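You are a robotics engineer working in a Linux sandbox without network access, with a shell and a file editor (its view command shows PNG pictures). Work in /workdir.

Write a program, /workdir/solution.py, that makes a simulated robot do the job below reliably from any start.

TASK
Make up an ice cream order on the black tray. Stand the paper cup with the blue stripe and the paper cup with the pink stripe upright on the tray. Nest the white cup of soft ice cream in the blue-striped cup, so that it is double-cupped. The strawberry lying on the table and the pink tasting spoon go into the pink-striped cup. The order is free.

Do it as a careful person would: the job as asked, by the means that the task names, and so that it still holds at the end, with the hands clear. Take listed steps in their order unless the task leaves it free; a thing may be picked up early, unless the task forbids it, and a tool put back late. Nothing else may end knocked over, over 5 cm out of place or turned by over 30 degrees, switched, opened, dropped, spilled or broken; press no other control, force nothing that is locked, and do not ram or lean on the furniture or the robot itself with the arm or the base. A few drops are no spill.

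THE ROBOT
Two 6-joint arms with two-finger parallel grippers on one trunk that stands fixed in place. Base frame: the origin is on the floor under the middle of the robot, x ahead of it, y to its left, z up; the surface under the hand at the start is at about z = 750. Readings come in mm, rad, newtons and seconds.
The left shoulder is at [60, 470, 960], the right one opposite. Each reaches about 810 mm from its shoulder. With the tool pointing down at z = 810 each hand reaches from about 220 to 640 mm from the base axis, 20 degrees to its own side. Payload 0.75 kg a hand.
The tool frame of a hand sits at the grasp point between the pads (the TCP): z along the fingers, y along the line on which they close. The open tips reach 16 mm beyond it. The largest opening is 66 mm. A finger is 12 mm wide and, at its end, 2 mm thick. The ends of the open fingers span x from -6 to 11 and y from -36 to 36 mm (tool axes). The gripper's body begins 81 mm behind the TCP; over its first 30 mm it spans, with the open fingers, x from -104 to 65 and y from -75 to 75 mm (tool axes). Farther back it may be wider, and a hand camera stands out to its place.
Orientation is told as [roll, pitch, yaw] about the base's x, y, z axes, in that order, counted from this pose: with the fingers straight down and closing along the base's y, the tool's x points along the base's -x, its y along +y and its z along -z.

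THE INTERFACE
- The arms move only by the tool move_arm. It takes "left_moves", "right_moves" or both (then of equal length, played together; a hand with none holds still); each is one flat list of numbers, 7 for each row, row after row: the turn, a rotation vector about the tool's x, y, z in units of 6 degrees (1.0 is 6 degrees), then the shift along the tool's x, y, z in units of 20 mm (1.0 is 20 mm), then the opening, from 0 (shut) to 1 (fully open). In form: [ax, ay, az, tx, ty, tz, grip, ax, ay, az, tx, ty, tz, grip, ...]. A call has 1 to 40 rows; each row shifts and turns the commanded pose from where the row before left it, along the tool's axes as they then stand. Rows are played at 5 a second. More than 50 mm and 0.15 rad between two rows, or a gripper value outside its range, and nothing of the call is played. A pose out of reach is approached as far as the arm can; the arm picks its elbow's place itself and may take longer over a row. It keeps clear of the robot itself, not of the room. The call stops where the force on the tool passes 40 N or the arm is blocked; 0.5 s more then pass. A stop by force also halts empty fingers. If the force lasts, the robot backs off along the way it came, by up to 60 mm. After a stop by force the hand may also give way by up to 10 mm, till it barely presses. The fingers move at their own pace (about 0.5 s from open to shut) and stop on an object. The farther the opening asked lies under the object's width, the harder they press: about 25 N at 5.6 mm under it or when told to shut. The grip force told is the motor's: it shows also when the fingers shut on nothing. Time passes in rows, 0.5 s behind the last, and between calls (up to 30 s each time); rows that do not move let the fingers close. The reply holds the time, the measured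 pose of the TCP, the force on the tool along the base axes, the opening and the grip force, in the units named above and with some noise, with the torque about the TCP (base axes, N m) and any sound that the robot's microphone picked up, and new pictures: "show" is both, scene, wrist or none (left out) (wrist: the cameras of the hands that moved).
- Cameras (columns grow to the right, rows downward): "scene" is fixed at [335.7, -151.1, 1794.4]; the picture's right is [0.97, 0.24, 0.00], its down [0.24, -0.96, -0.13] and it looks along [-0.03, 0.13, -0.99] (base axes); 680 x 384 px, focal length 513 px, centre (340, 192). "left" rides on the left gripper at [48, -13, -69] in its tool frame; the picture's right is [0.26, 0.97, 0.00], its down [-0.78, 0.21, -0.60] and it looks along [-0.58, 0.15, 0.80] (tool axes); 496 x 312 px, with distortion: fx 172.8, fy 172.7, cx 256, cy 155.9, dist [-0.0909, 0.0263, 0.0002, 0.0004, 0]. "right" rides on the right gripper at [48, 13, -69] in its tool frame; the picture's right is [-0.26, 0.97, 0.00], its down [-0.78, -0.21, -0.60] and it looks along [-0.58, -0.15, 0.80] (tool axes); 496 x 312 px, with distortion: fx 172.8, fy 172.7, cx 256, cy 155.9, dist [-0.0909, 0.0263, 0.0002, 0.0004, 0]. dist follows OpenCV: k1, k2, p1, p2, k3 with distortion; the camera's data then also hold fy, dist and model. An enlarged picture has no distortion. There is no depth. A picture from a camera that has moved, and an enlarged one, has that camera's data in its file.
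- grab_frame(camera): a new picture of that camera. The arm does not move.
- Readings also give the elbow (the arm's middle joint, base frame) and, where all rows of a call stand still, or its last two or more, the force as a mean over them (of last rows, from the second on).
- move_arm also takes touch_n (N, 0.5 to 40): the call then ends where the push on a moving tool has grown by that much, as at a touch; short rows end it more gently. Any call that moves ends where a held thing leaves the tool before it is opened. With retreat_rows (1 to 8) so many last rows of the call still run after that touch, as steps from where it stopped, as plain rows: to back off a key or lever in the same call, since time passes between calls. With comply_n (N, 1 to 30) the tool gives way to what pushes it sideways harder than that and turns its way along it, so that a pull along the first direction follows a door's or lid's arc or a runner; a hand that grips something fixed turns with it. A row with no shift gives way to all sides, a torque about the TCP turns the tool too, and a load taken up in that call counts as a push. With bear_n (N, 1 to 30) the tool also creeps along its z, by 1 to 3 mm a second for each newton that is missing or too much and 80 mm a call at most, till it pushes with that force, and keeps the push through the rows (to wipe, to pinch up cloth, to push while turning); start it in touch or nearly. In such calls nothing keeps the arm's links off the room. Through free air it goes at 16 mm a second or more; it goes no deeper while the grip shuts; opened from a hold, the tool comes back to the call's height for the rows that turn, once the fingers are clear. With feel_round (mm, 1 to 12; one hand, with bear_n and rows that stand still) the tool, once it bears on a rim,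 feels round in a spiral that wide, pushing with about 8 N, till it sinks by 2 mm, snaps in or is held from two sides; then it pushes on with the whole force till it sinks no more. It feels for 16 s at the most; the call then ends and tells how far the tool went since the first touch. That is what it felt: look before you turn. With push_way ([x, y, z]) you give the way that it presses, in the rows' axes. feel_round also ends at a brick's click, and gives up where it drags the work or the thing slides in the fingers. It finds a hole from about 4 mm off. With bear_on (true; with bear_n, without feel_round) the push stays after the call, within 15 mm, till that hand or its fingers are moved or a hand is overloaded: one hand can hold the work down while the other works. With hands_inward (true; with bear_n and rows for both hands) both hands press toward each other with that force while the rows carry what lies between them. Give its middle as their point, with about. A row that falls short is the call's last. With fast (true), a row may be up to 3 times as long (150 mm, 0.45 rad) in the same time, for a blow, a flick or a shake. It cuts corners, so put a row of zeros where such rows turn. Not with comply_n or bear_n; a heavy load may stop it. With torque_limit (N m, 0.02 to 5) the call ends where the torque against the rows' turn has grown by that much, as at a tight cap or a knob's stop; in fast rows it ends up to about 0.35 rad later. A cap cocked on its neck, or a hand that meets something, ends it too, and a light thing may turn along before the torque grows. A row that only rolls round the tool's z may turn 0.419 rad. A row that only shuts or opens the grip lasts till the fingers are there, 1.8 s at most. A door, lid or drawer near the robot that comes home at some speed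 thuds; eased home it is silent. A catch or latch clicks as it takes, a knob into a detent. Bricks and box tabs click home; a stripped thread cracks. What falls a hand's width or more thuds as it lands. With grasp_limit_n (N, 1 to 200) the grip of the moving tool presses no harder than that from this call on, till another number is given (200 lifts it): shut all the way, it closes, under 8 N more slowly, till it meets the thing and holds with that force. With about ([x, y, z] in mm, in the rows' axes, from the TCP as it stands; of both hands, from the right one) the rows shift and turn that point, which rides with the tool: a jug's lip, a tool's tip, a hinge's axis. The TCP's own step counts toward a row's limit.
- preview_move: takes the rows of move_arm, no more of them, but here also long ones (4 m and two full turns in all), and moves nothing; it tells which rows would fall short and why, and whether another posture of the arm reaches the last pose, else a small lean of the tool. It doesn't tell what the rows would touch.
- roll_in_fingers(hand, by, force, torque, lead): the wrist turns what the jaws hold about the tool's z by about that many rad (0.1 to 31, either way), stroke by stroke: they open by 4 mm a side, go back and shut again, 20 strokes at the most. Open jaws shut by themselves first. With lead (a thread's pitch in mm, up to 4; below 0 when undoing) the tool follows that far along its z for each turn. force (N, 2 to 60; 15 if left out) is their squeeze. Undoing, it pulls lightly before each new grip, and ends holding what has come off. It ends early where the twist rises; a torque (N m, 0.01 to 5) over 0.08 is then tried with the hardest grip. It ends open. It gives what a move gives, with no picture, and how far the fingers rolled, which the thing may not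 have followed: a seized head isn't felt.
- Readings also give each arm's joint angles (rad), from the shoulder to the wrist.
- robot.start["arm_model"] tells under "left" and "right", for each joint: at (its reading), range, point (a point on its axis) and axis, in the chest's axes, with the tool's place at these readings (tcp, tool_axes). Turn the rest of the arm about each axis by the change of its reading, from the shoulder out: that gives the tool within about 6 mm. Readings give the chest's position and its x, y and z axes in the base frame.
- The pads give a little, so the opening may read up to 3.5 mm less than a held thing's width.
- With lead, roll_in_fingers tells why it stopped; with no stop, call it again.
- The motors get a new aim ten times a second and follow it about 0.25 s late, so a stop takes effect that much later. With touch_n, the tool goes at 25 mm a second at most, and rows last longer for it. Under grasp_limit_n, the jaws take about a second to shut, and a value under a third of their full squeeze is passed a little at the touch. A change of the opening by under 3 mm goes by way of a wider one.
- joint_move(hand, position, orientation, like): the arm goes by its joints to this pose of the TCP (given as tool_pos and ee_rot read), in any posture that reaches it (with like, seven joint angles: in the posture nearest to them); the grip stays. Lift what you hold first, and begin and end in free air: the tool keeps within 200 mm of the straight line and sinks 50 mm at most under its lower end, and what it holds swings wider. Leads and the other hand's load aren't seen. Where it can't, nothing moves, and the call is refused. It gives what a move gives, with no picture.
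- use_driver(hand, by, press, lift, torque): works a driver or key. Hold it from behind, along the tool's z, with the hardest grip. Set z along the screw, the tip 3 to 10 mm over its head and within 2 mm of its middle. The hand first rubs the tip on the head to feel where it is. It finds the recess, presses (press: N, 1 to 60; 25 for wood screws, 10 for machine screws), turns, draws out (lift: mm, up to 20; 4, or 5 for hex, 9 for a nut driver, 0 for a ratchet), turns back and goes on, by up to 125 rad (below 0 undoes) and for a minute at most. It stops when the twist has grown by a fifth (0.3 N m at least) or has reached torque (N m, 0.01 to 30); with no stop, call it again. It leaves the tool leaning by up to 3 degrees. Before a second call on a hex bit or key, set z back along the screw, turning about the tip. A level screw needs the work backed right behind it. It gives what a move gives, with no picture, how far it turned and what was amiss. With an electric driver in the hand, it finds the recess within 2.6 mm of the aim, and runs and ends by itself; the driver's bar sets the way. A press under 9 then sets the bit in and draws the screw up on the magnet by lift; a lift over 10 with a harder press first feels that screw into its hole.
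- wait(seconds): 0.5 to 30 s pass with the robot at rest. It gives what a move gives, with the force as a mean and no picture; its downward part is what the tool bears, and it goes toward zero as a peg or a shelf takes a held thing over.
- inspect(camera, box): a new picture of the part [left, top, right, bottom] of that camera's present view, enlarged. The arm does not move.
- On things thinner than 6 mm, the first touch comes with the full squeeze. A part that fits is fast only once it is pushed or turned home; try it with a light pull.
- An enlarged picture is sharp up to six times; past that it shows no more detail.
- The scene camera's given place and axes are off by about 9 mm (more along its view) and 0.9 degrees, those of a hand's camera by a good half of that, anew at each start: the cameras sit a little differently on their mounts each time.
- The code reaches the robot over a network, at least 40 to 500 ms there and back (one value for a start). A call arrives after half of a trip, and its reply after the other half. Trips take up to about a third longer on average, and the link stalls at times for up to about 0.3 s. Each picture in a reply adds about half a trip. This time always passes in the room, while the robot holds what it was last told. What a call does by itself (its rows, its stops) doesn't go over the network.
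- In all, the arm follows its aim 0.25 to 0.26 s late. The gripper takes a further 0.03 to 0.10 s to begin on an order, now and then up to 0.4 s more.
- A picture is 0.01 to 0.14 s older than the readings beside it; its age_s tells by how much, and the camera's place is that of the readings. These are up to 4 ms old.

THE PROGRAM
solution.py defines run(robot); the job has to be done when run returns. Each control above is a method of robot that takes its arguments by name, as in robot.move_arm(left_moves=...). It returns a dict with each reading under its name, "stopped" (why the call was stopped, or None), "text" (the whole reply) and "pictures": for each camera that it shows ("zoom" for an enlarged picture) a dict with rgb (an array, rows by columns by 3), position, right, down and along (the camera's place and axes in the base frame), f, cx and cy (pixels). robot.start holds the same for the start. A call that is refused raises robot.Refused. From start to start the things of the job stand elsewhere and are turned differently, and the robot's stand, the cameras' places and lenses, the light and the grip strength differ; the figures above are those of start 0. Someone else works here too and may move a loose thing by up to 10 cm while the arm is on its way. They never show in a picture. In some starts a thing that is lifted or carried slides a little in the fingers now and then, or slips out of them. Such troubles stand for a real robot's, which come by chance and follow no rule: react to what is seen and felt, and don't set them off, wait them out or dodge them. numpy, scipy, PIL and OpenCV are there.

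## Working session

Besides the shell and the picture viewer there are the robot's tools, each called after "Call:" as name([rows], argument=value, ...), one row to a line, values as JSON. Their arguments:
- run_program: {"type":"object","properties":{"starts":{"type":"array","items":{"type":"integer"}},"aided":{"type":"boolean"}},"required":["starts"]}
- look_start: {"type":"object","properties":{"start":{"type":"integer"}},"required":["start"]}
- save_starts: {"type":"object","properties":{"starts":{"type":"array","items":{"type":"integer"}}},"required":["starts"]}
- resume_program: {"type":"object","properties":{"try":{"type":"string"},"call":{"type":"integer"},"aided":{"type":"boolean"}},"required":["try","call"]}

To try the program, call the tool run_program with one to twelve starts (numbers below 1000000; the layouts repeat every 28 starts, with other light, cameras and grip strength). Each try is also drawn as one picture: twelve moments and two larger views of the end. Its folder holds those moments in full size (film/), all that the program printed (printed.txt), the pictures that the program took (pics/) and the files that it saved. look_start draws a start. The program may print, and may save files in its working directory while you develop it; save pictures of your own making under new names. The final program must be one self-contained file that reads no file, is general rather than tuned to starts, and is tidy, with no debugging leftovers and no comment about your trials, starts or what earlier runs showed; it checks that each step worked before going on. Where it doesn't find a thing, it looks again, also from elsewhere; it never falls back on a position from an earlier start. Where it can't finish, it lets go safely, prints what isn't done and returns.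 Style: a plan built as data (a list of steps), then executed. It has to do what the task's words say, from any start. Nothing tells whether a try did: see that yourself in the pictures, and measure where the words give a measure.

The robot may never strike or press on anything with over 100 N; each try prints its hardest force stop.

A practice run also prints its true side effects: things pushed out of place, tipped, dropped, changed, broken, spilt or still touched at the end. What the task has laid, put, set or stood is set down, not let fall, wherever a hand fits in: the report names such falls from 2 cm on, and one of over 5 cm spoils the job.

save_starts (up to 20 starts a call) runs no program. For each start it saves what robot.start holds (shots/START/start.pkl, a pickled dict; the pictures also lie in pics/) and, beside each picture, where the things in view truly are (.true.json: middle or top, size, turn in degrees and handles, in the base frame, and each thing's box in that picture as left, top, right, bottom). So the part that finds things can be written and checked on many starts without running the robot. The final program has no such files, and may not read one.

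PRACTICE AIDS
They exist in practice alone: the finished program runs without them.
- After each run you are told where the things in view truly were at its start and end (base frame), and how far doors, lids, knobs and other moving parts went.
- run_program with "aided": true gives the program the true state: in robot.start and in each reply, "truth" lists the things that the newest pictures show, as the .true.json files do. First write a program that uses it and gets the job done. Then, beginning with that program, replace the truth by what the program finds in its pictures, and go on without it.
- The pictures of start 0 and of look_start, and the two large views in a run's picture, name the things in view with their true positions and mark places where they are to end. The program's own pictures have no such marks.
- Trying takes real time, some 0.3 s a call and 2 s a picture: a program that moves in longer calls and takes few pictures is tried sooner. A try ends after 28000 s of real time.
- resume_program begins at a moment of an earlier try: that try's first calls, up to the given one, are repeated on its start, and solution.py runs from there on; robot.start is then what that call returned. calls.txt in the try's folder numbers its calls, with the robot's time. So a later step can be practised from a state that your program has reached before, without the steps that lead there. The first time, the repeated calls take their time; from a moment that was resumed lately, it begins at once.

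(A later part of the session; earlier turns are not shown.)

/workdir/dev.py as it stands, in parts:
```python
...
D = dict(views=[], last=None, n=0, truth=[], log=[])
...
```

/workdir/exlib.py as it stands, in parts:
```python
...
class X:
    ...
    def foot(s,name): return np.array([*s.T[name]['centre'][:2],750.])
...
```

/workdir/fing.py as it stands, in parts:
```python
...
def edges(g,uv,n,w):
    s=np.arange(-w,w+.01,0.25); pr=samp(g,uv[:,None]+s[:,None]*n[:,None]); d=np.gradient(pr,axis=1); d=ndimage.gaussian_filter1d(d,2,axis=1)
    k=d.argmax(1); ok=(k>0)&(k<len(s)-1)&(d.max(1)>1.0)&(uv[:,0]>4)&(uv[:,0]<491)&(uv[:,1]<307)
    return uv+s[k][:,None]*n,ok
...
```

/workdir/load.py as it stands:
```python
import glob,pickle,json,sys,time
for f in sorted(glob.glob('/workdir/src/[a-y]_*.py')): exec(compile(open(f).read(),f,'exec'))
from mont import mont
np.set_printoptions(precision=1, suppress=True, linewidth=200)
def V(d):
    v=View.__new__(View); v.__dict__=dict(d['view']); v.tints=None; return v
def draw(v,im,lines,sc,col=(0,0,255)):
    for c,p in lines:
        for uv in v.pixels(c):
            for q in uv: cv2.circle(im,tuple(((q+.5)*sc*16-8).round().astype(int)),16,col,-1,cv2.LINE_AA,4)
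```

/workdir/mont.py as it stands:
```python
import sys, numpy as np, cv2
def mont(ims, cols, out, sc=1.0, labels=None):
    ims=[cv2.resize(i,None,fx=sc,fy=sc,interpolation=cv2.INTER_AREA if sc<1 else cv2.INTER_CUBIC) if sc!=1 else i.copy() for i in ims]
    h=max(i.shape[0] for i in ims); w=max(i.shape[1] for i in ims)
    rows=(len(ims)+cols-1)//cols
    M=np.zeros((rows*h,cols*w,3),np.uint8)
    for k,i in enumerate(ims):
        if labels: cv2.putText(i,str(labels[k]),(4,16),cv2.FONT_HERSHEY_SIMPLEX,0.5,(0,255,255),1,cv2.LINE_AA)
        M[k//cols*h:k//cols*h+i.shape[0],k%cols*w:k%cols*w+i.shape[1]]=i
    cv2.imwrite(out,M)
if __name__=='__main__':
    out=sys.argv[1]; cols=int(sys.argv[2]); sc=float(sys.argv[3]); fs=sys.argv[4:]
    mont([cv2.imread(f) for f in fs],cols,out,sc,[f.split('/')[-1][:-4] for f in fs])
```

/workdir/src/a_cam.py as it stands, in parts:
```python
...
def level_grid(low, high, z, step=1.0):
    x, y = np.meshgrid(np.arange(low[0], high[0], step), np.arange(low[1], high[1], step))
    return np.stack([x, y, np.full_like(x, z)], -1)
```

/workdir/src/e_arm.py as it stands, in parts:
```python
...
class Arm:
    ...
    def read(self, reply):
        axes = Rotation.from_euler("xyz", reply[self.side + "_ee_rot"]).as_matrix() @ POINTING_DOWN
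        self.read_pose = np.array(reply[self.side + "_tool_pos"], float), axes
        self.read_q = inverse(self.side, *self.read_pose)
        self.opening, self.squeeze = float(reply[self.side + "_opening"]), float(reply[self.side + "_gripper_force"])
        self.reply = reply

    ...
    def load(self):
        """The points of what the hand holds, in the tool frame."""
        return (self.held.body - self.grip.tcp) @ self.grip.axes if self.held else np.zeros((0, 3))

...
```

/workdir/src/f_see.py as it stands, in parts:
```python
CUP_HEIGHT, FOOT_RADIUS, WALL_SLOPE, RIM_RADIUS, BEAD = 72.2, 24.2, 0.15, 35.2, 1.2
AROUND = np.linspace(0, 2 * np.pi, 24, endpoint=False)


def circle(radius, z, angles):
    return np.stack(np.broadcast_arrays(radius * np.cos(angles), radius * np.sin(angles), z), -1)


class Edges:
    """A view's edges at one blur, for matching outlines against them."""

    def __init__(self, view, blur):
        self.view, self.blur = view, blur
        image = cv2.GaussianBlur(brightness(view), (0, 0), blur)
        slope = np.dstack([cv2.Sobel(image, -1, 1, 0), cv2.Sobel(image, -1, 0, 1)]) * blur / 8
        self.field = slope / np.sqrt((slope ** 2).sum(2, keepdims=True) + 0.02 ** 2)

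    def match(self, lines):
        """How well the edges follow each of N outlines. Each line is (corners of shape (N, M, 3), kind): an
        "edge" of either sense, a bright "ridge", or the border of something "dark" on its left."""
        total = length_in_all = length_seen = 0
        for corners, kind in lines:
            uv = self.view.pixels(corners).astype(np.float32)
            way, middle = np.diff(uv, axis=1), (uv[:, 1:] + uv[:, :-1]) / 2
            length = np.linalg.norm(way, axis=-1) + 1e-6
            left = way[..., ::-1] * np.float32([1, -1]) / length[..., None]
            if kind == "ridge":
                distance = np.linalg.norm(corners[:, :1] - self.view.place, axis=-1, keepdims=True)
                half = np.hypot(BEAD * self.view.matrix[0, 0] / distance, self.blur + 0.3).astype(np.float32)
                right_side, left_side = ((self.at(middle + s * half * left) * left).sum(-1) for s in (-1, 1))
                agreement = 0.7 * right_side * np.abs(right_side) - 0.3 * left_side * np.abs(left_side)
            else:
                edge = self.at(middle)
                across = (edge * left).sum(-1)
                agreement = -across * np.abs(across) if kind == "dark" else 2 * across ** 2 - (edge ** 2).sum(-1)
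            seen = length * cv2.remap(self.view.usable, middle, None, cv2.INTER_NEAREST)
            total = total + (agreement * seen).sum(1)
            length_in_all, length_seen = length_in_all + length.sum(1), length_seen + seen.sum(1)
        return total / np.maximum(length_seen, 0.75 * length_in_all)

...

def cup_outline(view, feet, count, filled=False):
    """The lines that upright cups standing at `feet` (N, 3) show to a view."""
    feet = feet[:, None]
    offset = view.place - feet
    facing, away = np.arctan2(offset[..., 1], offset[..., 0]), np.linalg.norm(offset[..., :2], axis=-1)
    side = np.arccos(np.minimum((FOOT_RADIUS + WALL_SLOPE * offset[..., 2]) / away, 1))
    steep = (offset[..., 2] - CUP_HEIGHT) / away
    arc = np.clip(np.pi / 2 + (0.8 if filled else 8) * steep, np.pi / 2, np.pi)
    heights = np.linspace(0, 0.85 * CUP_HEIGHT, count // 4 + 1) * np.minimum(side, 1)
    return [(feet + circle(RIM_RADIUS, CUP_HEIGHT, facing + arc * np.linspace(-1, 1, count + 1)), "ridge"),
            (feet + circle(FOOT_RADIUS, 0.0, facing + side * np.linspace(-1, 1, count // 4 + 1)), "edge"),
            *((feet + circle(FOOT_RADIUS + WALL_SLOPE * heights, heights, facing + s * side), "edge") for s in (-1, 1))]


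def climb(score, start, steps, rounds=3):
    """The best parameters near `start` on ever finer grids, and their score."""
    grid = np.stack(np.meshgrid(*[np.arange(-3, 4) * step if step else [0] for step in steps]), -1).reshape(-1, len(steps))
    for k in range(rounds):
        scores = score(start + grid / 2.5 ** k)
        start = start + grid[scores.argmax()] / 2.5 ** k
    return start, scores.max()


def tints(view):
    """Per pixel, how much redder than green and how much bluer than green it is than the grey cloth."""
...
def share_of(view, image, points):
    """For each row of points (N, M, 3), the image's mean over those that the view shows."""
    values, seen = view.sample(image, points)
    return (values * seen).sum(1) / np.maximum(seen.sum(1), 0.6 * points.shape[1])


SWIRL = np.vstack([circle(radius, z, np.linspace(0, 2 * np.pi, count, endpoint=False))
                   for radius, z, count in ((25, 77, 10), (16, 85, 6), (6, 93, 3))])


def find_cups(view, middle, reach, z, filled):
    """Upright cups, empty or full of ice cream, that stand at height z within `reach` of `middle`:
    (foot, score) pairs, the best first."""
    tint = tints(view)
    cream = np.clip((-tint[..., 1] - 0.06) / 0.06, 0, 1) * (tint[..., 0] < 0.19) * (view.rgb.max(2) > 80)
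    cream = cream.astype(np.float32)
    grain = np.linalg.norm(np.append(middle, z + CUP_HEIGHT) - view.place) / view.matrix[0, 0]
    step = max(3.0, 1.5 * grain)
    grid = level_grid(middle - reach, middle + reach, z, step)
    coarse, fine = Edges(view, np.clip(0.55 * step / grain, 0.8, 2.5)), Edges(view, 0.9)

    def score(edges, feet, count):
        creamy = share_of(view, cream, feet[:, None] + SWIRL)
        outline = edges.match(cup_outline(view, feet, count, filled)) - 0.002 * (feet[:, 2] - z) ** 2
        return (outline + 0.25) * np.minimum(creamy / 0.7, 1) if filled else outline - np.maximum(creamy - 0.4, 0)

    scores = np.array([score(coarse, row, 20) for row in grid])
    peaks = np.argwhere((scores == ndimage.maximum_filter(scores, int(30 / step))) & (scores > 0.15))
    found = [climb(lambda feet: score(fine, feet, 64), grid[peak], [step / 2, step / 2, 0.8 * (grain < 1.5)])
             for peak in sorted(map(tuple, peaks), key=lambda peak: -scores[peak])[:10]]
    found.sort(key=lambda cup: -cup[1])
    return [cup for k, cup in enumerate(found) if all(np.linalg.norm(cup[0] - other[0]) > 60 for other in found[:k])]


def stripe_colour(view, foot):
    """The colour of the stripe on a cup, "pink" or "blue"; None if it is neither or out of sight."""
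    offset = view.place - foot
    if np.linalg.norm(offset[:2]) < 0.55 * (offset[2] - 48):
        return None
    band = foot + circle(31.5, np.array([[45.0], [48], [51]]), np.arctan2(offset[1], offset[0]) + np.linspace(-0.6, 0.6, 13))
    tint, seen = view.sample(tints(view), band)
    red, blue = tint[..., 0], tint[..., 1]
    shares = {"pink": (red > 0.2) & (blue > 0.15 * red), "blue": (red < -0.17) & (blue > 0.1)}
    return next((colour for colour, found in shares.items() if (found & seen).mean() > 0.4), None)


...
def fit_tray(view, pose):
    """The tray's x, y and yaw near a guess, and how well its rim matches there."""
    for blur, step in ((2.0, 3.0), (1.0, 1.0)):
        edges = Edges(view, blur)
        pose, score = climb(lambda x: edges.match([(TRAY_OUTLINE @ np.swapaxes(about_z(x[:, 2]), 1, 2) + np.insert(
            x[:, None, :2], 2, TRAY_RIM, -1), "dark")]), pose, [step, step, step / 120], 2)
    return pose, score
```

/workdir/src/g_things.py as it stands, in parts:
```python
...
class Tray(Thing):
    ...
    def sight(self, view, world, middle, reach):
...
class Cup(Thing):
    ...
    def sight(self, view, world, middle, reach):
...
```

Call:
run_program(starts=[5], aided=true)

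```text
start 5: the program ran to its end; ended at 465 s after 166 calls; force stops 0; side effects: none; picture: runs/012_start5/film.png
truly, at the start (base frame, mm): blue striped paper cup middle [290.0, -112.0, 786.0], turned -124.0 degrees; serving tray middle [497.0, -92.0, 758.0], turned -104.0 degrees; small white ice cream cup middle [351.0, -297.0, 804.0], turned -80.0 degrees; pink striped paper cup middle [420.0, 245.0, 786.0], turned 86.0 degrees; strawberry middle [509.0, 219.0, 765.0], turned -117.0 degrees; tasting spoon middle [321.0, 75.0, 752.0], turned -100.0 degrees; tasting spoon middle [571.0, 403.0, 752.0], turned -89.0 degrees; tasting spoon middle [607.0, 395.0, 752.0], turned -85.0 degrees; marker pen middle [450.0, -320.0, 759.0], turned -85.0 degrees; paper cup middle [455.0, 540.0, 786.0], turned -40.0 degrees
truly, at the end (base frame, mm): blue striped paper cup middle [558.0, -105.0, 790.0], turned 176.0 degrees; serving tray middle [497.0, -92.0, 758.0], turned -104.0 degrees; small white ice cream cup middle [558.0, -105.0, 833.0], turned -151.0 degrees; pink striped paper cup middle [432.0, -75.0, 790.0], turned 136.0 degrees; strawberry middle [438.0, -79.0, 776.0], turned 139.0 degrees; tasting spoon middle [428.0, -53.0, 809.0], turned -120.0 degrees; paper cup middle [455.0, 540.0, 786.0], turned -40.0 degrees; sundae bowl middle [240.0, -670.0, 773.0], turned -90.0 degrees; paper cup middle [460.0, 640.0, 786.0], turned -90.0 degrees; marker pen middle [450.0, -320.0, 759.0], turned -85.0 degrees; kitchen scale tare button middle [414.0, -745.0, 769.0], slid to -0.0 (shut 0.0, open 2.0); green striped paper cup middle [565.0, 540.0, 786.0], turned 160.0 degrees; kitchen scale middle [500.0, -690.0, 759.0], turned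 -90.0 degrees; data lead plug middle [556.0, -552.0, 753.0], turned -140.0 degrees; data lead plug middle [528.0, -365.0, 753.0], turned -165.0 degrees; sundae bowl middle [240.0, -805.0, 773.0], turned -90.0 degrees
truly, parts that move: kitchen scale tare button slides from 0 (shut) to 2 (open) mm: -0 at the start, -0 to -0 on the way, -0 at the end
0.7 754. ] in pink cup  true [428.0, -53.0, 809.0] tilt 80 z [754.0, 864.0]
      strawberry: found ([], 361) [442.8 -70.7 754. ] in pink cup  true [438.0, -79.0, 776.0] tilt 105 z [753.0, 798.0]
  [38 c132] left look at tcp [469.8 260.2 969. ] corr [-0.8  0.1 -1.6]
      cup: found [0.72] [576.2 540.4 750. ] in table None moved 1.2 err [11.2  0.4]
  [39 c134] left look at tcp [519.4 350.  962.3] corr [-0.6  1.4 -0.3]
      cup: found [0.77] [575.7 541.2 750. ] in table None moved 0.9 err [10.7  1.2]
      cup: NOT FOUND [0.22] true [455.0, 540.0, 786.0] tilt 0 z [750.0, 821.0]
  [40 c136] left look at tcp [514.2 342.3 962.7] corr [ 0.1 -0.4  0.6]
      cup: found [0.82] [465.7 541.4 750. ] in table None moved 0.8 err [10.7  1.4]
  [41 c139] right look at tcp [ 468.5 -263.2  969.5] corr [-0.8 -0.9 -0.8]
  [42 c141] right look at tcp [ 451.  -181.4  959.8] corr [ 0.3  0.5 -0. ]
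      white cup: found [0.69] [ 567.  -100.3  754. ] in tray  moved 19.2 err [9.  4.7]
  [43 c144] left look at tcp [298.8 127.7 970.8] corr [ 0.8 -0.9  0.4]
  [44 c146] left look at tcp [386.4 431.3 894.7] corr [-1.6  0.7 -2.9]
      cup: found [0.58] [576.9 546.3 750. ] in table None moved 5.3 err [11.9  6.3]
  [45 c148] left look at tcp [375.4 487.5 854. ] corr [-0.2  0.2 -0.1]
      cup: found [0.84] [467.4 546.7 750. ] in table None moved 5.5 err [12.4  6.7]
  [46 c151] right look at tcp [ 301.1 -131.3  969.9] corr [ 0.8  0.3 -1.1]
  [47 c153] right look at tcp [378.1 -62.5 930.2] corr [-0.3  0.3  0.1]
      white cup: found [0.87] [ 568.8 -100.5  754. ] in tray  moved 1.9 err [10.8  4.5]
  [48 c156] left look at tcp [330.5 400.6 969.2] corr [ 0.3 -0.5 -0.4]
  [49 c158] left look at tcp [392.4 434.1 894.9] corr [0.5 0.2 0. ]
      cup: found [0.54] [577.9 546.7 750. ] in table None moved 1.1 err [12.9  6.7]
  [50 c160] left look at tcp [397.5 501.  872.7] corr [ 0.1  0.4 -0.1]
      cup: found [0.84] [466.6 546.8 750. ] in table None moved 0.7 err [11.6  6.8]
  [51 c163] right look at tcp [ 329.6 -399.3  968.9] corr [-1.  -0.4 -0.5]
  [52 c165] right look at tcp [ 359.8 -165.9  894.5] corr [ 0.2  0.3 -0.5]
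      white cup: found [0.64] [586.2 -91.8 754. ] in tray  moved 19.5 err [28.2 13.2]
   missing ['blue cup'] left ['blue cup', 'white cup'] others [array([577.9, 546.7]), array([466.6, 546.8])] shift [array([5.8, 7.1, 0.3]), array([10.6,  5.1,  1.5])]
Not done: the blue cup is not in its place (tray).
Not done: the white cup is not in its place (blue cup).
wall 891 calls 166
```

```bash
cd /workdir; head -120 runs/012_start5/printed.txt | cut -c1-220
```

```text
SURVEY (call 0)
  [0 c3] scene, offset -2.6915119464356145
      tray: found 0.9 [505.8 -90.  754. ] in None  err [8.8 2. ] yaw err -179
      white cup: found [0.7, 0.2] [ 361.8 -294.9  750. ] in table  err [10.8  2.1]
      spoon: found [0.2] [331.4  76.1 753. ] in table  err [10.4  1.1] yaw err -1
      strawberry: found [0.35] [517.  216.3 765. ] in table  err [ 8.  -2.7] yaw err -3
      strawberry: found [0.36] [516.6 215.2 765. ] in table  moved 1.2 err [ 7.6 -3.8] yaw err -3
  [2 c6] left look at tcp [279.4 294.8 962.7] corr [ 9.6 -4.5  1.4]
  [3 c8] left look at tcp [278.8 275.  966.3] corr [ 0.6 -0.4  0. ]
      cup: found [0.74] [430.9 245.9 750. ] in table pink moved 0.5 err [10.9  0.9]
  [4 c11] right look at tcp [ 282.  -301.7  959.7] corr [11.5 -1.8 -1.5]
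      cup: NOT FOUND [] true [290.0, -112.0, 786.0] tilt 0 z [750.0, 821.0]
  [5 c13] right look at tcp [ 230.3 -159.6  869.9] corr [-0.4 -0.7  0.5]
      cup: found [0.76] [ 302.6 -108.5  750. ] in table blue moved 1.7 err [12.6  3.5]
   missing [] left ['spoon', 'strawberry', 'pink cup', 'blue cup', 'white cup'] others [array([575. , 540.3]), array([465.6, 540.7])] shift [array([7.5, 3.3, 0.4]), array([8.8, 2.7, 0.4])]
STEP left spoon -> pink cup [ 0.  0. 26.] (call 13, t 41.4)
    c15 fingers 26: opening 26.0 squeeze 0.1 tcp [ 300.4  501.9 1052.5] tilt 0 stretch 374
  [6 c17] left look at tcp [321.5 112.7 803.4] corr [-1.2  0.1 -1.6]
      spoon: found [0.21] [332.4  75.  753. ] in table  moved 1.5 err [11.4  0. ] yaw err -0
  [7 c19] left look at tcp [340.1 113.3 804.8] corr [ 0.4 -0.2  0.1]
      spoon: found [0.18] [332.   74.7 753. ] in table  moved 0.5 err [11.  -0.3] yaw err -0
    c23 settle(1.5) [ 2.3 -0.7  3. ] -> [ 2.3 -0.5  2.9]
    c24 fingers 0: opening 7.8 squeeze 15.1 tcp [338.9 104.1 768.8] tilt 12 stretch 431
    c25 lifted: opening 7.8 squeeze 15.5
  [8 c27] left look at tcp [482.6 225.9 914.3] corr [ 0.5  1.8 -0.9] | held spoon model-true [ 9.7 -5.   1.8] tilt 13 op 7.7 sq 15.2
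      pink cup: found [0.92] [429.8 245.7 750. ] in table  moved 1.1 err [9.8 0.7]
  [9 c29] left look at tcp [433.6 266.7 920.2] corr [ 0.3 -0.5  0.2] | held spoon model-true [10.3 -2.6 -3.2] tilt 67 op 7.7 sq 15.5
      pink cup: NOT FOUND [0.17, 0.17, 0.15] true [420.0, 245.0, 786.0] tilt 0 z [750.0, 821.0]
    c33 fingers 21: opening 20.8 squeeze 0.1 tcp [435.4 267.3 845.4] tilt 55 stretch 499
  [10 c36] left look at tcp [415.3 193.3 862.6] corr [-0.   0.2  0.3]
      spoon: found ([3.95], 508) [429.8 245.7 750. ] in pink cup  moved 62.6 true [424.0, 267.0, 804.0] tilt 71 z [752.0, 856.0]
STEP left strawberry -> pink cup [ 0.  0. 26.] (call 36, t 98.3)
    c37 fingers 46: opening 45.6 squeeze 0.0 tcp [415.7 193.3 863. ] tilt 27 stretch 503
  [11 c39] left look at tcp [512.9 208.9 819.3] corr [-0.5  1.1 -1.1]
      strawberry: found [0.43] [516.6 215.6 765. ] in table  moved 0.3 err [ 7.6 -3.4] yaw err 0
  [12 c41] left look at tcp [513.8 214.8 822.8] corr [0.1 0.5 0.3]
      strawberry: found [0.47] [516.6 216.1 765. ] in table  moved 0.5 err [ 7.6 -2.9] yaw err 1
    c43 fingers 0: opening 31.5 squeeze 5.4 tcp [516.2 215.7 775.9] tilt 0 stretch 519
    c44 lifted: opening 31.5 squeeze 5.7
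  [13 c46] left look at tcp [366.  211.8 869.5] corr [ 0.3 -0.7  0.7] | held strawberry model-true [10.3 -4.6 -0.4] tilt 0 op 31.5 sq 5.4
      pink cup: found [0.87] [431.2 246.1 750. ] in table  moved 1.4 err [11.2  1.1]
  [14 c48] left look at tcp [429.7 238.8 874.2] corr [-0.2  0.3 -0.3] | held strawberry model-true [10.  -3.6 -0.7] tilt 0 op 31.5 sq 5.7
      pink cup: found [0.71] [430.7 246.2 750. ] in table  moved 0.5 err [10.7  1.2]
    c50 fingers 36: opening 36.4 squeeze 0.0 tcp [429.6 239.5 822.8] tilt 0 stretch 436
  [15 c53] left look at tcp [432.1 219.2 880. ] corr [ 0.4 -0.1 -0. ]
      strawberry: found ([], 204) [431.2 246.1 750. ] in pink cup  moved 61.7 true [422.0, 233.0, 772.0] tilt 105 z [749.0, 794.0]
STEP left pink cup -> tray [-65.   0.   0.] (call 53, t 140.4)
    c54 fingers 66: opening 65.9 squeeze 0.1 tcp [432.2 219.  880.2] tilt 0 stretch 462
  [16 c56] left look at tcp [464.3 312.4 818.4] corr [-0.8  0.7 -2.1]
      pink cup: found [0.62] [428.8 241.9 750. ] in table  moved 4.8 err [ 9.8 -0.1]
  [17 c58] left look at tcp [465.2 285.4 801. ] corr [-0.  -0.6 -0.4]
      pink cup: found [0.66] [429.8 242.9 750. ] in table  moved 1.4 err [10.8  0.9]
    c60 fingers 52: opening 56.7 squeeze 3.2 tcp [434.7 248.8 803. ] tilt 55 stretch 485
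    c61 lifted: opening 53.8 squeeze 4.0
  [18 c64] scene, offset -2.6915119464356145
      tray: found 0.9 [505.6 -89.4 754. ] in None  moved 0.6 err [8.6 2.6] yaw err -179
    c69 fingers 66: opening 65.8 squeeze 0.1 tcp [442.  -66.7 807.8] tilt 55 stretch 515
  [19 c72] left look at tcp [427.6  -3.2 829.7] corr [ 0.7 -0.3  3.5]
      pink cup: found [0.75] [442.8 -73.1 754. ] in tray  moved 3.1 err [10.8  1.9]
STEP right blue cup -> tray [65.  0.  0.] (call 72, t 182.7)
    c74 fingers 66: opening 66.1 squeeze 0.1 tcp [ 302.8 -500.8 1052.6] tilt 0 stretch 375
  [20 c76] right look at tcp [ 345.2 -144.1  841.6] corr [ 0.4 -0.5 -1.3]
      blue cup: found [0.78] [ 300.4 -110.6  750. ] in table  moved 3.1 err [10.4  1.4]
  [21 c79] right look at tcp [ 335.5 -149.6  803.3] corr [0.5 1.  0.9]
      blue cup: found [0.62] [ 300.8 -110.2  750. ] in table  moved 0.6 err [10.8  1.8]
    c81 fingers 52: opening 53.8 squeeze 5.5 tcp [ 303.3 -114.   803.9] tilt 35 stretch 405
    c82 lifted: opening 52.9 squeeze 2.9
  [22 c86] scene, offset -2.6915119464356145
      tray: found 0.9 [505.4 -90.4 754. ] in None  moved 1.0 err [8.4 1.6] yaw err -179
    c88 fingers 66: opening 65.9 squeeze 0.1 tcp [ 567.5 -108.8  805.8] tilt 35 stretch 523
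  [23 c91] right look at tcp [ 532.7 -161.7  827.4] NOT LEVELLED
      blue cup: found [0.75] [ 569.7 -103.1  754. ] in tray  moved 2.0 err [11.7  1.9]
STEP right white cup -> blue cup [ 0.  0. 26.] (call 91, t 230.6)
    c92 fingers 66: opening 65.9 squeeze 0.1 tcp [ 532.5 -161.9  827.6] tilt 35 stretch 468
  [24 c94] right look at tcp [ 396.3 -356.6  812.1] corr [ 0.6  1.8 -0.7]
      white cup: found [] [ 361.6 -294.1  750. ] in table  moved 0.8 err [10.6  2.9]
  [25 c96] right look at tcp [ 399.7 -337.6  810.5] corr [ 0.2 -0.1  0.3]
      white cup: found [0.29] [ 366.2 -306.3  750. ] in table  moved 13.1 err [15.2 -9.3]
  [26 c98] right look at tcp [ 412.1 -348.6  856.3] corr [ 0.  -0.7 -0.6]
      white cup: found [] [ 360.6 -294.8  750. ] in table  moved 12.8 err [9.6 2.2]
  [27 c100] right look at tcp [ 410.  -323.7  810.7] corr [ 0.3  0.5 -0.3]
      white cup: found [0.25] [ 360.2 -294.5  750. ] in table  moved 0.6 err [9.2 2.5]
    c102 fingers 57: opening 62.9 squeeze 11.7 tcp [ 368.7 -299.1  811. ] tilt 55 stretch 449
    c103 lifted: opening 62.9 squeeze 11.1
  [28 c105] right look at tcp [ 459.9 -174.7  872.7] NOT LEVELLED | held white cup model-true [10.1  2.7  0.2] tilt 0 op 62.9 sq 11.2
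      blue cup: found [0.79] [ 568.1 -101.9  754. ] in tray  moved 1.9 err [10.1  3.1]
  [29 c109] right look at tcp [ 566.5 -112.   896.6] corr [ 0.8 -0.2  0.3] | held white cup model-true [11.1  3.7  1. ] tilt 1 op 62.9 sq 11.0
      blue cup: NOT FOUND [0.23, 0.21] true [558.0, -105.0, 790.0] tilt 0 z [754.0, 825.0]
    c112 fingers 66: opening 66.0 squeeze 0.1 tcp [ 567.6 -109.4  842.1] tilt 56 stretch 506
  [30 c115] right look at tcp [ 555.4 -162.5  884.1] corr [-0.1 -0.1 -0.3]
      white cup: found [0.73] [ 565.2 -115.1  780. ] in blue cup  moved 13.6 err [  7.2 -10.1] true [558.0, -105.0, 833.0] tilt 0 z [779.0, 887.0]
SURVEY (call 115)
  [31 c117] scene, offset -2.6915119464356145
      tray: found 0.94 [505.6 -90.2 754. ] in None  err [8.6 1.8] yaw err -179
      white cup: found [0.85, 0.2] [ 566.2 -102.5  754. ] in tray  err [8.2 2.5]
      spoon: NOT FOUND [] true [428.0, -53.0, 809.0] tilt 80 z [754.0, 864.0]
      strawberry: NOT FOUND [] true [438.0, -79.0, 776.0] tilt 105 z [753.0, 798.0]
  [32 c119] left look at tcp [269.  299.9 959.2] corr [-0.  -0.3 -1.5]
  [33 c122] right look at tcp [ 268.7 -301.3  959.7] corr [-1.2 -0.  -0.9]
  [34 c124] right look at tcp [ 300.8 -240.7  895.7] corr [0.2 0.7 0.5]
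      cup: found [0.76] [443.3 -70.6 754. ] in tray pink moved 1.6 err [11.3  4.4]
  [35 c126] right look at tcp [ 380.9 -215.6  895.5] corr [0.5 0.4 0.3]
      white cup: found [0.69] [583.1 -89.7 754. ] in tray  moved 21.1 err [25.1 15.3]
  [36 c128] right look at tcp [414.8 -90.5 902.2] corr [-0.   0.2 -0.1]
      pink cup: found [0.91] [442.8 -70.7 754. ] in tray  moved 0.5 err [10.8  4.3]
  [37 c129] right look at tcp [414.8 -90.  902.3] corr [0.1 0.5 0.1]
      spoon: found ([2.23], 156) [442.8 -70.7 754. ] in pink cup  true [428.0, -53.0, 809.0] tilt 80 z [754.0, 864.0]
      strawberry: found ([], 361) [442.8 -70.7 754. ] in pink cup  true [438.0, -79.0, 776.0] tilt 105 z [753.0, 798.0]
  [38 c132] left look at tcp [469.8 260.2 969. ] corr [-0.8  0.1 -1.6]
      cup: found [0.72] [576.2 540.4 750. ] in table None moved 1.2 err [11.2  0.4]
  [39 c134] left look at tcp [519.4 350.  962.3] corr [-0.6  1.4 -0.3]
      cup: found [0.77] [575.7 541.2 750. ] in table None moved 0.9 err [10.7  1.2]
      cup: NOT FOUND [0.22] true [455.0, 540.0, 786.0] tilt 0 z [750.0, 821.0]
  [40 c136] left look at tcp [514.2 342.3 962.7] corr [ 0.1 -0.4  0.6]
      cup: found [0.82] [465.7 541.4 750. ] in table None moved 0.8 err [10.7  1.4]
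  [41 c139] right look at tcp [ 468.5 -263.2  969.5] corr [-0.8 -0.9 -0.8]
  [42 c141] right look at tcp [ 451.  -181.4  959.8] corr [ 0.3  0.5 -0. ]
      white cup: found [0.69] [ 567.  -100.3  754. ] in tray  moved 19.2 err [9.  4.7]
  [43 c144] left look at tcp [298.8 127.7 970.8] corr [ 0.8 -0.9  0.4]
  [44 c146] left look at tcp [386.4 431.3 894.7] corr [-1.6  0.7 -2.9]
```

View /workdir/runs/012_start5/film.png

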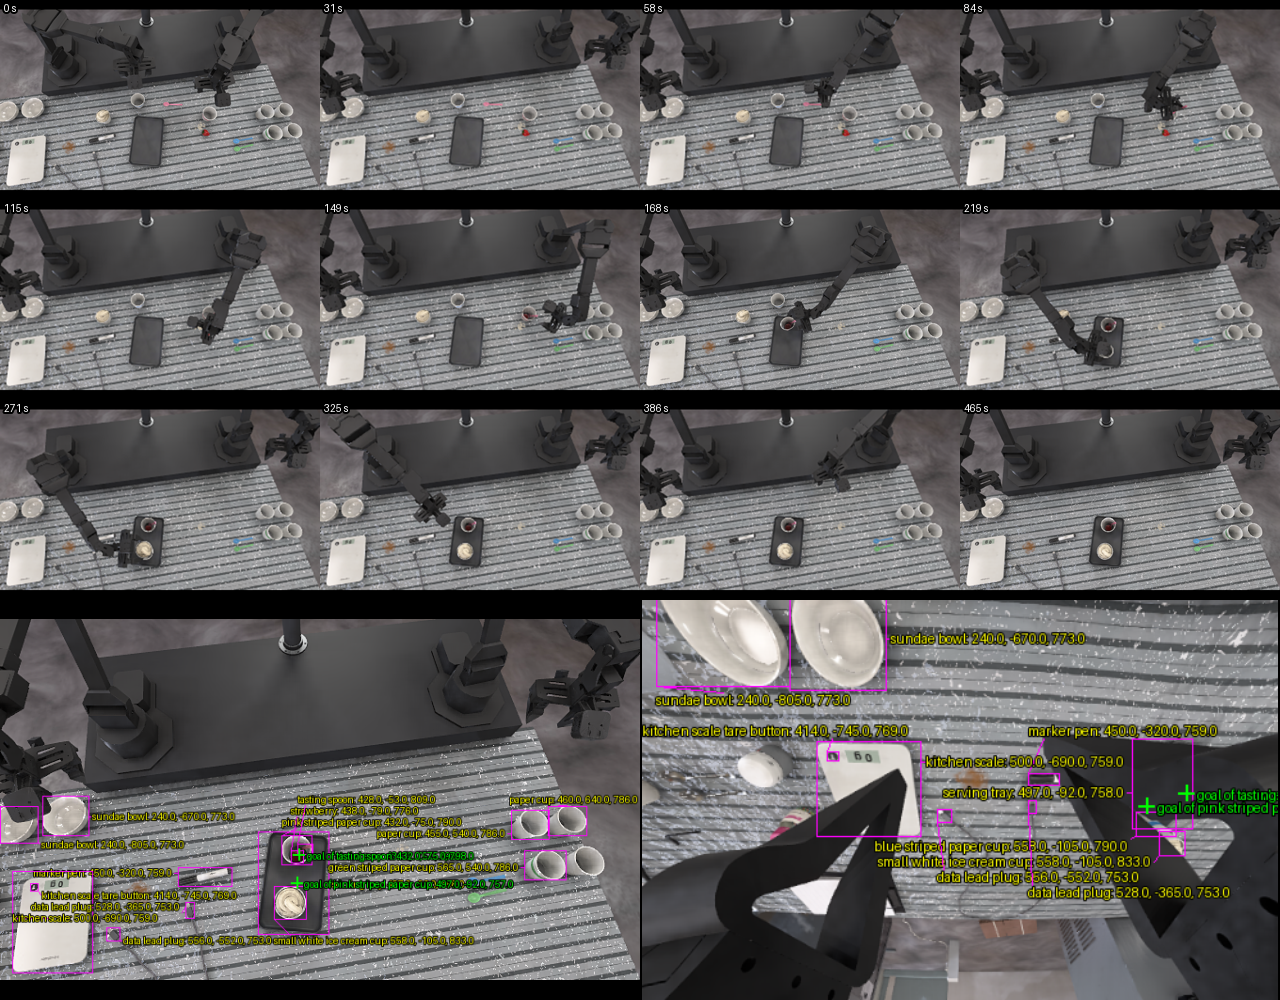

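```bash
cd /workdir; cat > show.py <<'E'
from load import *
run=sys.argv[1]; D=pickle.load(open(glob.glob(f'runs/{run}*/views.pkl')[0],'rb'))
sc=float(sys.argv[2]); cols=int(sys.argv[3])
ims=[cv2.cvtColor(np.where(D[int(k)]['view']['usable'][...,None]>0,D[int(k)]['view']['rgb'],D[int(k)]['view']['rgb']//2+np.uint8([0,0,60])),cv2.COLOR_RGB2BGR) for k in sys.argv[4:]]
mont(ims,cols,'t.png',sc,[D[int(k)]['name'] for k in sys.argv[4:]])
E
python3 show.py 012 1.2 3 24 25 26 28 29 30 35 47 52
```

```text
(no output)
```

View /workdir/t.png

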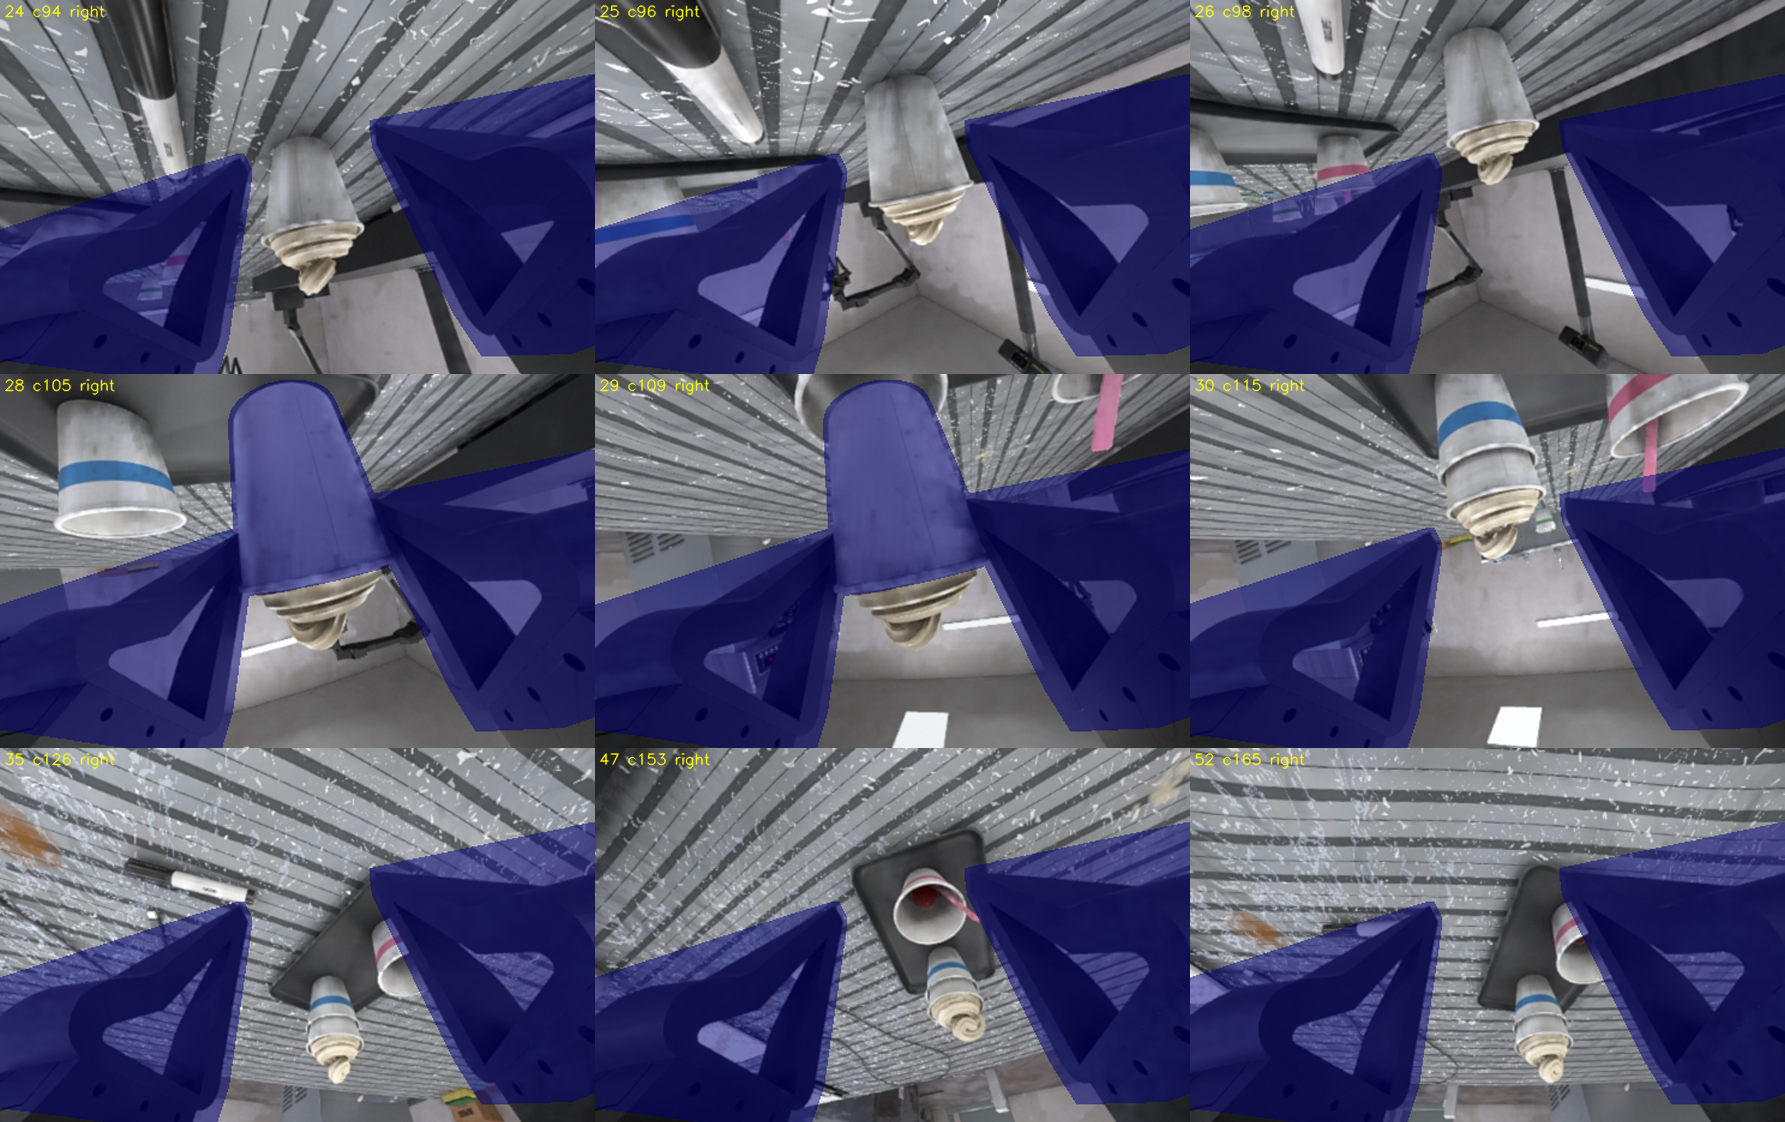

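```bash
cd /workdir; python3 show.py 012 1.0 4 4 6 7 8 9 10 12 13 14 15 17 21
```

```text
(no output)
```

View /workdir/t.png

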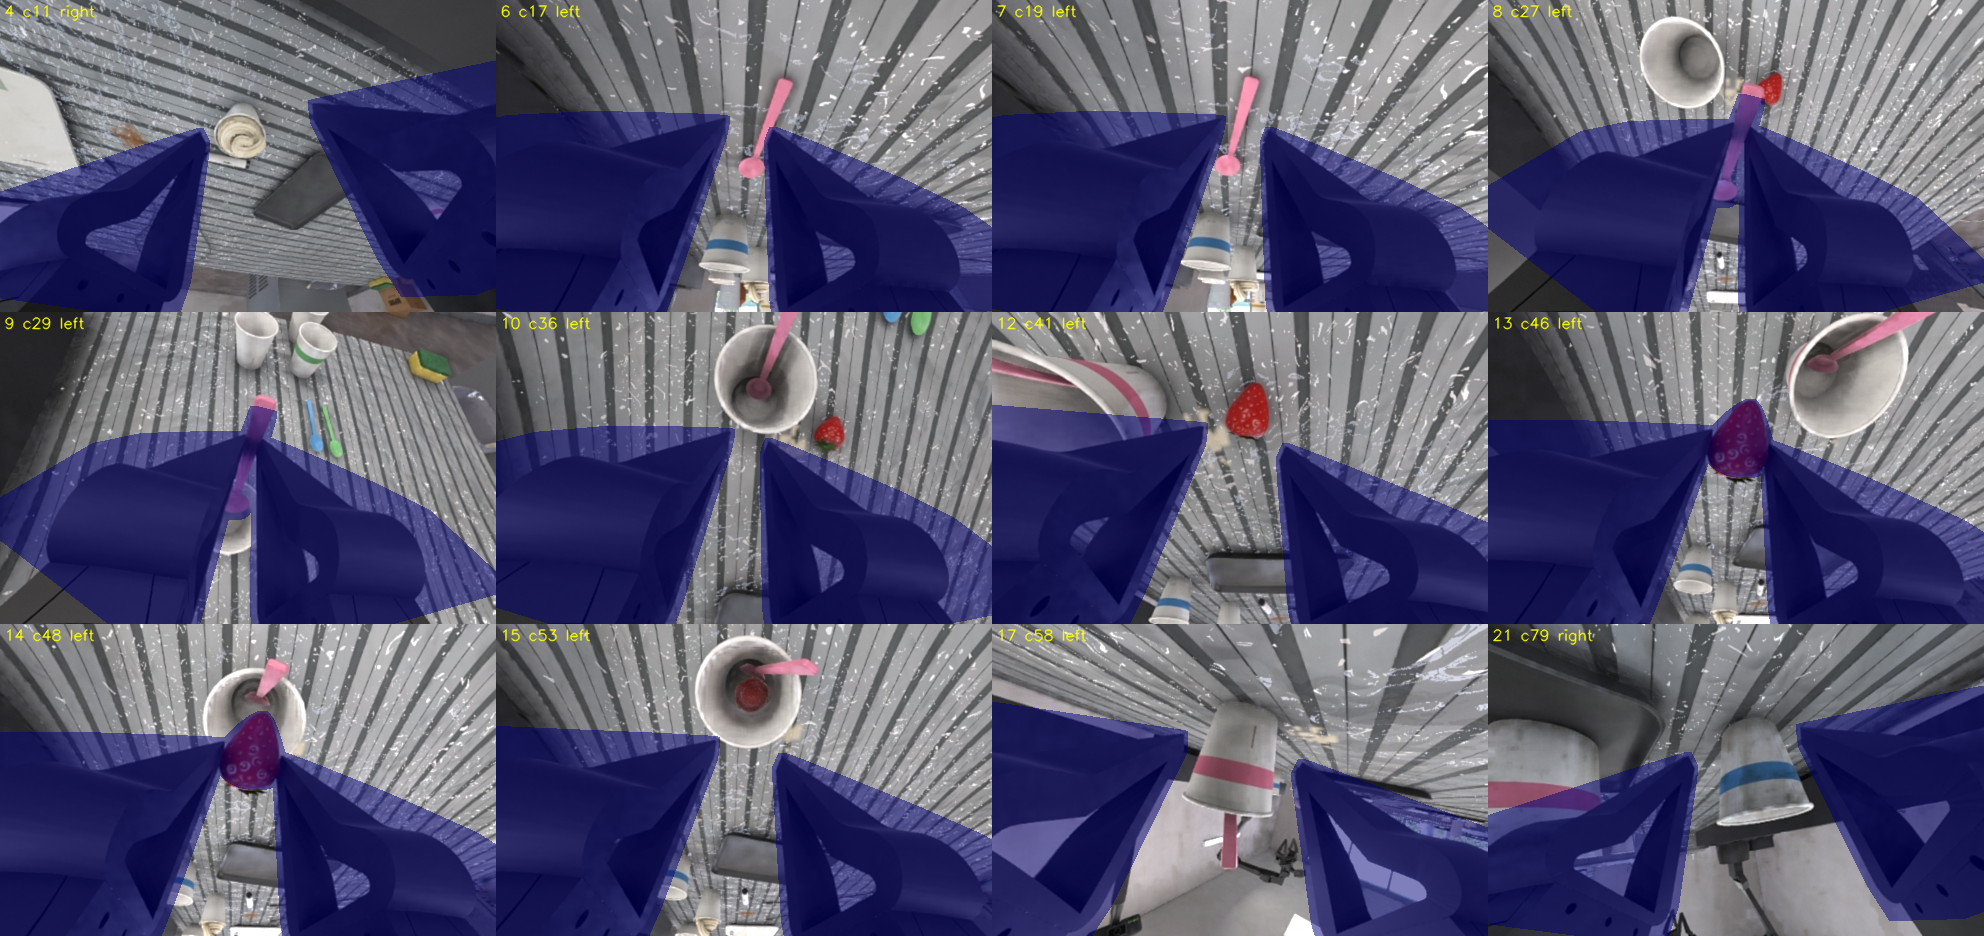

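```bash
cd /workdir; python3 - <<'E'
p='src/f_see.py'; s=open(p).read()
s=s.replace('''CUP_HEIGHT, FOOT_RADIUS, WALL_SLOPE, RIM_RADIUS, BEAD = 72.2, 24.2, 0.15, 35.2, 1.2
''','''CUP_HEIGHT, FOOT_RADIUS, WALL_SLOPE, RIM_RADIUS, BEAD = 72.2, 24.2, 0.15, 35.2, 1.2
NESTING = 26.0
''')
s=s.replace('''    """A view's edges at one blur, for matching outlines against them."""

    def __init__(self, view, blur):
        self.view, self.blur = view, blur
''','''    """A view's edges at one blur, for matching outlines against them. An outline scores less where less
    than the share `enough` of it is in sight."""

    def __init__(self, view, blur, enough=0.75):
        self.view, self.blur, self.enough = view, blur, enough
''')
s=s.replace("np.maximum(length_seen, 0.75 * length_in_all)","np.maximum(length_seen, self.enough * length_in_all)")
a=s.index('def cup_outline'); b=s.index('def climb')
s=s[:a]+'''def cup_outline(view, feet, count, kind):
    """The lines that upright cups standing at `feet` (N, 3) show to a view. Their kind is "empty", "full"
    of ice cream, or "double": with a full cup nested in them."""
    feet, top = feet[:, None], CUP_HEIGHT + NESTING * (kind == "double")
    offset = view.place - feet
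    facing, away = np.arctan2(offset[..., 1], offset[..., 0]), np.linalg.norm(offset[..., :2], axis=-1)
    side = np.arccos(np.minimum((FOOT_RADIUS + WALL_SLOPE * offset[..., 2]) / away, 1))
    arc = np.clip(np.pi / 2 + (8 if kind == "empty" else 0.8) * (offset[..., 2] - top) / away, np.pi / 2, np.pi)
    heights = np.linspace(0, 0.85 * CUP_HEIGHT, count // 4 + 1) * np.minimum(side, 1)
    lines = [(feet + circle(RIM_RADIUS, top, facing + arc * np.linspace(-1, 1, count + 1)), "ridge"),
             (feet + circle(FOOT_RADIUS, 0.0, facing + side * np.linspace(-1, 1, count // 4 + 1)), "edge"),
             *((feet + circle(FOOT_RADIUS + WALL_SLOPE * heights, heights, facing + s * side), "edge") for s in (-1, 1))]
    if kind == "double":
        lines.append((feet + circle(RIM_RADIUS, CUP_HEIGHT, facing + side * np.linspace(-1, 1, count // 2 + 1)), "ridge"))
    return lines


'''+s[b:]
a=s.index('SWIRL ='); b=s.index('def stripe_colour')
s=s[:a]+'''SWIRL = np.vstack([circle(radius, z, np.linspace(0, 2 * np.pi, count, endpoint=False))
                   for radius, z, count in ((24, 78, 10), (16, 85, 6), (6, 93, 3))])


def fit_cup(edges, foot, kind, step):
    """The foot near a guess at which a cup's outline matches best, and how well."""
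    view = edges.view
    near = np.linalg.norm(foot - view.place) < 1.8 * view.matrix[0, 0]
    return climb(lambda feet: edges.match(cup_outline(view, feet, 64, kind)) - 0.002 * (feet[:, 2] - foot[2]) ** 2,
                 foot, [step, step, 0.8 * near])


def find_cups(view, middle, reach, z, kind):
    """Upright cups of a kind that stand at height z within `reach` of `middle`: (foot, score) pairs, the
    best first."""
    tint = tints(view)
    cream = np.clip((-tint[..., 1] - 0.06) / 0.06, 0, 1) * (tint[..., 0] < 0.19) * (view.rgb.max(2) > 80)
    cream = cream.astype(np.float32)
    grain = np.linalg.norm(np.append(middle, z + CUP_HEIGHT) - view.place) / view.matrix[0, 0]
    step = max(3.0, 1.5 * grain)
    grid = level_grid(middle - reach, middle + reach, z, step)
    coarse, fine = Edges(view, np.clip(0.55 * step / grain, 0.8, 2.5)), Edges(view, 0.9)

    def with_filling(feet, outline):
        creamy = share_of(view, cream, feet[:, None] + SWIRL + [0, 0, NESTING * (kind == "double")])
        return outline - np.maximum(creamy - 0.4, 0) if kind == "empty" else (outline + 0.25) * np.minimum(creamy / 0.55, 1)

    scores = np.array([with_filling(row, coarse.match(cup_outline(view, row, 20, kind))) for row in grid])
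    peaks = np.argwhere((scores == ndimage.maximum_filter(scores, 5)) & (scores > 0.15))
    fits = [fit_cup(fine, grid[peak], kind, step / 2) for peak in sorted(map(tuple, peaks), key=lambda peak: -scores[peak])[:16]]
    found = sorted(((foot, with_filling(foot[None], score)[0]) for foot, score in fits), key=lambda cup: -cup[1])
    return [cup for k, cup in enumerate(found) if all(np.linalg.norm(cup[0] - other[0]) > 60 for other in found[:k])]


'''+s[b:]
s=s.replace("        edges = Edges(view, blur)\n        pose, score = climb","        edges = Edges(view, blur, 0.5)\n        pose, score = climb")
open(p,'w').write(s)
E
cat > t.py <<'E'
from load import *
D=pickle.load(open('runs/012_start5/views.pkl','rb'))
off=np.array([10.5,2.5])
for d in D:
    v=V(d)
    for t in d['truth']:
        if 'white' in t['name']:
            if t['foot_top_z'][0]>785: continue
            c=np.array(t['centre'][:2])+off; z=754 if t['foot_top_z'][0]>752 else 750
            o=v.place-np.append(c,z+36); sl=np.degrees(np.arctan2(np.hypot(*o[:2]),o[2]))
            if np.linalg.norm(o)>450 and 'scene' not in d['name']: continue
            r=[find_cups(v,c+[4,-3],20,z,k)[:1] for k in ('full','double')]
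            print(d['name'],'NESTED' if t['foot_top_z'][0]>770 else 'single',f'd {np.linalg.norm(o):.0f} s {sl:.0f}',[(x[0][0]-np.append(c,z),round(float(x[0][1]),2),stripe_colour(v,x[0][0])) if x else None for x in r])
E
python3 t.py
```

```text
0 c3 scene single d 993 s 22 [(array([ 0.2, -0.1,  0. ]), 0.73, None), (array([-0.2, -0.7,  0. ]), 0.66, None)]
4 c11 right single d 279 s 27 [(array([-0.1, -0.3,  0.9]), 0.96, None), (array([ 0.9, -0.6,  0. ]), 0.63, None)]
5 c13 right single d 265 s 53 [(array([-8.4,  9.9,  1.2]), 0.08, None), None]
18 c64 scene single d 993 s 22 [(array([ 0.1, -0.4,  0. ]), 0.73, None), (array([-0.5, -0.7,  0. ]), 0.66, None)]
19 c72 left single d 375 s 77 [(array([ 1.1, -1.6,  0. ]), 0.43, None), None]
20 c76 right single d 134 s 47 [None, None]
21 c79 right single d 93 s 56 [None, None]
22 c86 scene single d 993 s 22 [None, None]
23 c91 right single d 165 s 62 [None, None]
24 c94 right single d 164 s 64 [(array([-0.1,  0.7,  0.8]), 0.89, None), (array([-9. ,  9. ,  1.3]), 0.14, None)]
25 c96 right single d 149 s 78 [(array([ 0.7, -1.1,  2. ]), 0.95, None), (array([-10.9,   8.7,   2.9]), 0.17, None)]
26 c98 right single d 179 s 65 [(array([-0.6, -0.3,  0.5]), 1.03, None), (array([-0.8, -0.5,  0.6]), 0.17, None)]
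27 c100 right single d 148 s 79 [(array([-1. , -0.1,  0.9]), 0.81, None), (array([-13.6,   4.6,   1.8]), 0.28, None)]
30 c115 right NESTED d 179 s 57 [(array([-1. ,  9.5,  3.3]), 0.48, None), (array([-0.1,  0.4, -0.3]), 1.08, 'blue')]
31 c117 scene NESTED d 920 s 6 [(array([-1.9,  0.2,  0. ]), 0.83, None), (array([0.3, 0.7, 0. ]), 0.85, None)]
34 c124 right NESTED d 393 s 63 [(array([21. , 14.5,  0. ]), 0.58, None), (array([0.9, 0.5, 0. ]), 0.88, 'blue')]
35 c126 right NESTED d 322 s 56 [(array([-0.1,  0.8,  0. ]), 0.85, 'blue'), (array([-0.1,  0.4,  0. ]), 0.92, 'blue')]
36 c128 right NESTED d 272 s 47 [(array([ 0.7,  1.6, -0.4]), 0.81, 'blue'), (array([0.1, 1.4, 0.1]), 0.83, 'blue')]
37 c129 right NESTED d 272 s 47 [(array([ 0.6,  1.9, -0.7]), 0.82, 'blue'), (array([ 0.3,  1.7, -0.4]), 0.84, 'blue')]
41 c139 right NESTED d 339 s 41 [(array([12.4, 10.5,  0. ]), 0.59, None), (array([0.1, 1.2, 0. ]), 0.53, None)]
42 c141 right NESTED d 308 s 37 [(array([-1.4,  1.9,  0. ]), 0.89, 'blue'), (array([-1.2,  2.5,  0. ]), 0.93, 'blue')]
46 c151 right NESTED d 400 s 51 [(array([0.3, 0.8, 0. ]), 0.71, 'blue'), (array([0., 1., 0.]), 0.71, 'blue')]
47 c153 right NESTED d 322 s 48 [(array([-0.4,  2.3,  0. ]), 0.95, 'blue'), (array([-0.1,  2.3,  0. ]), 0.95, 'blue')]
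52 c165 right NESTED d 320 s 56 [(array([-0.3,  2.9,  0. ]), 0.75, 'blue'), (array([-0.1,  2.7,  0. ]), 0.91, 'blue')]
```

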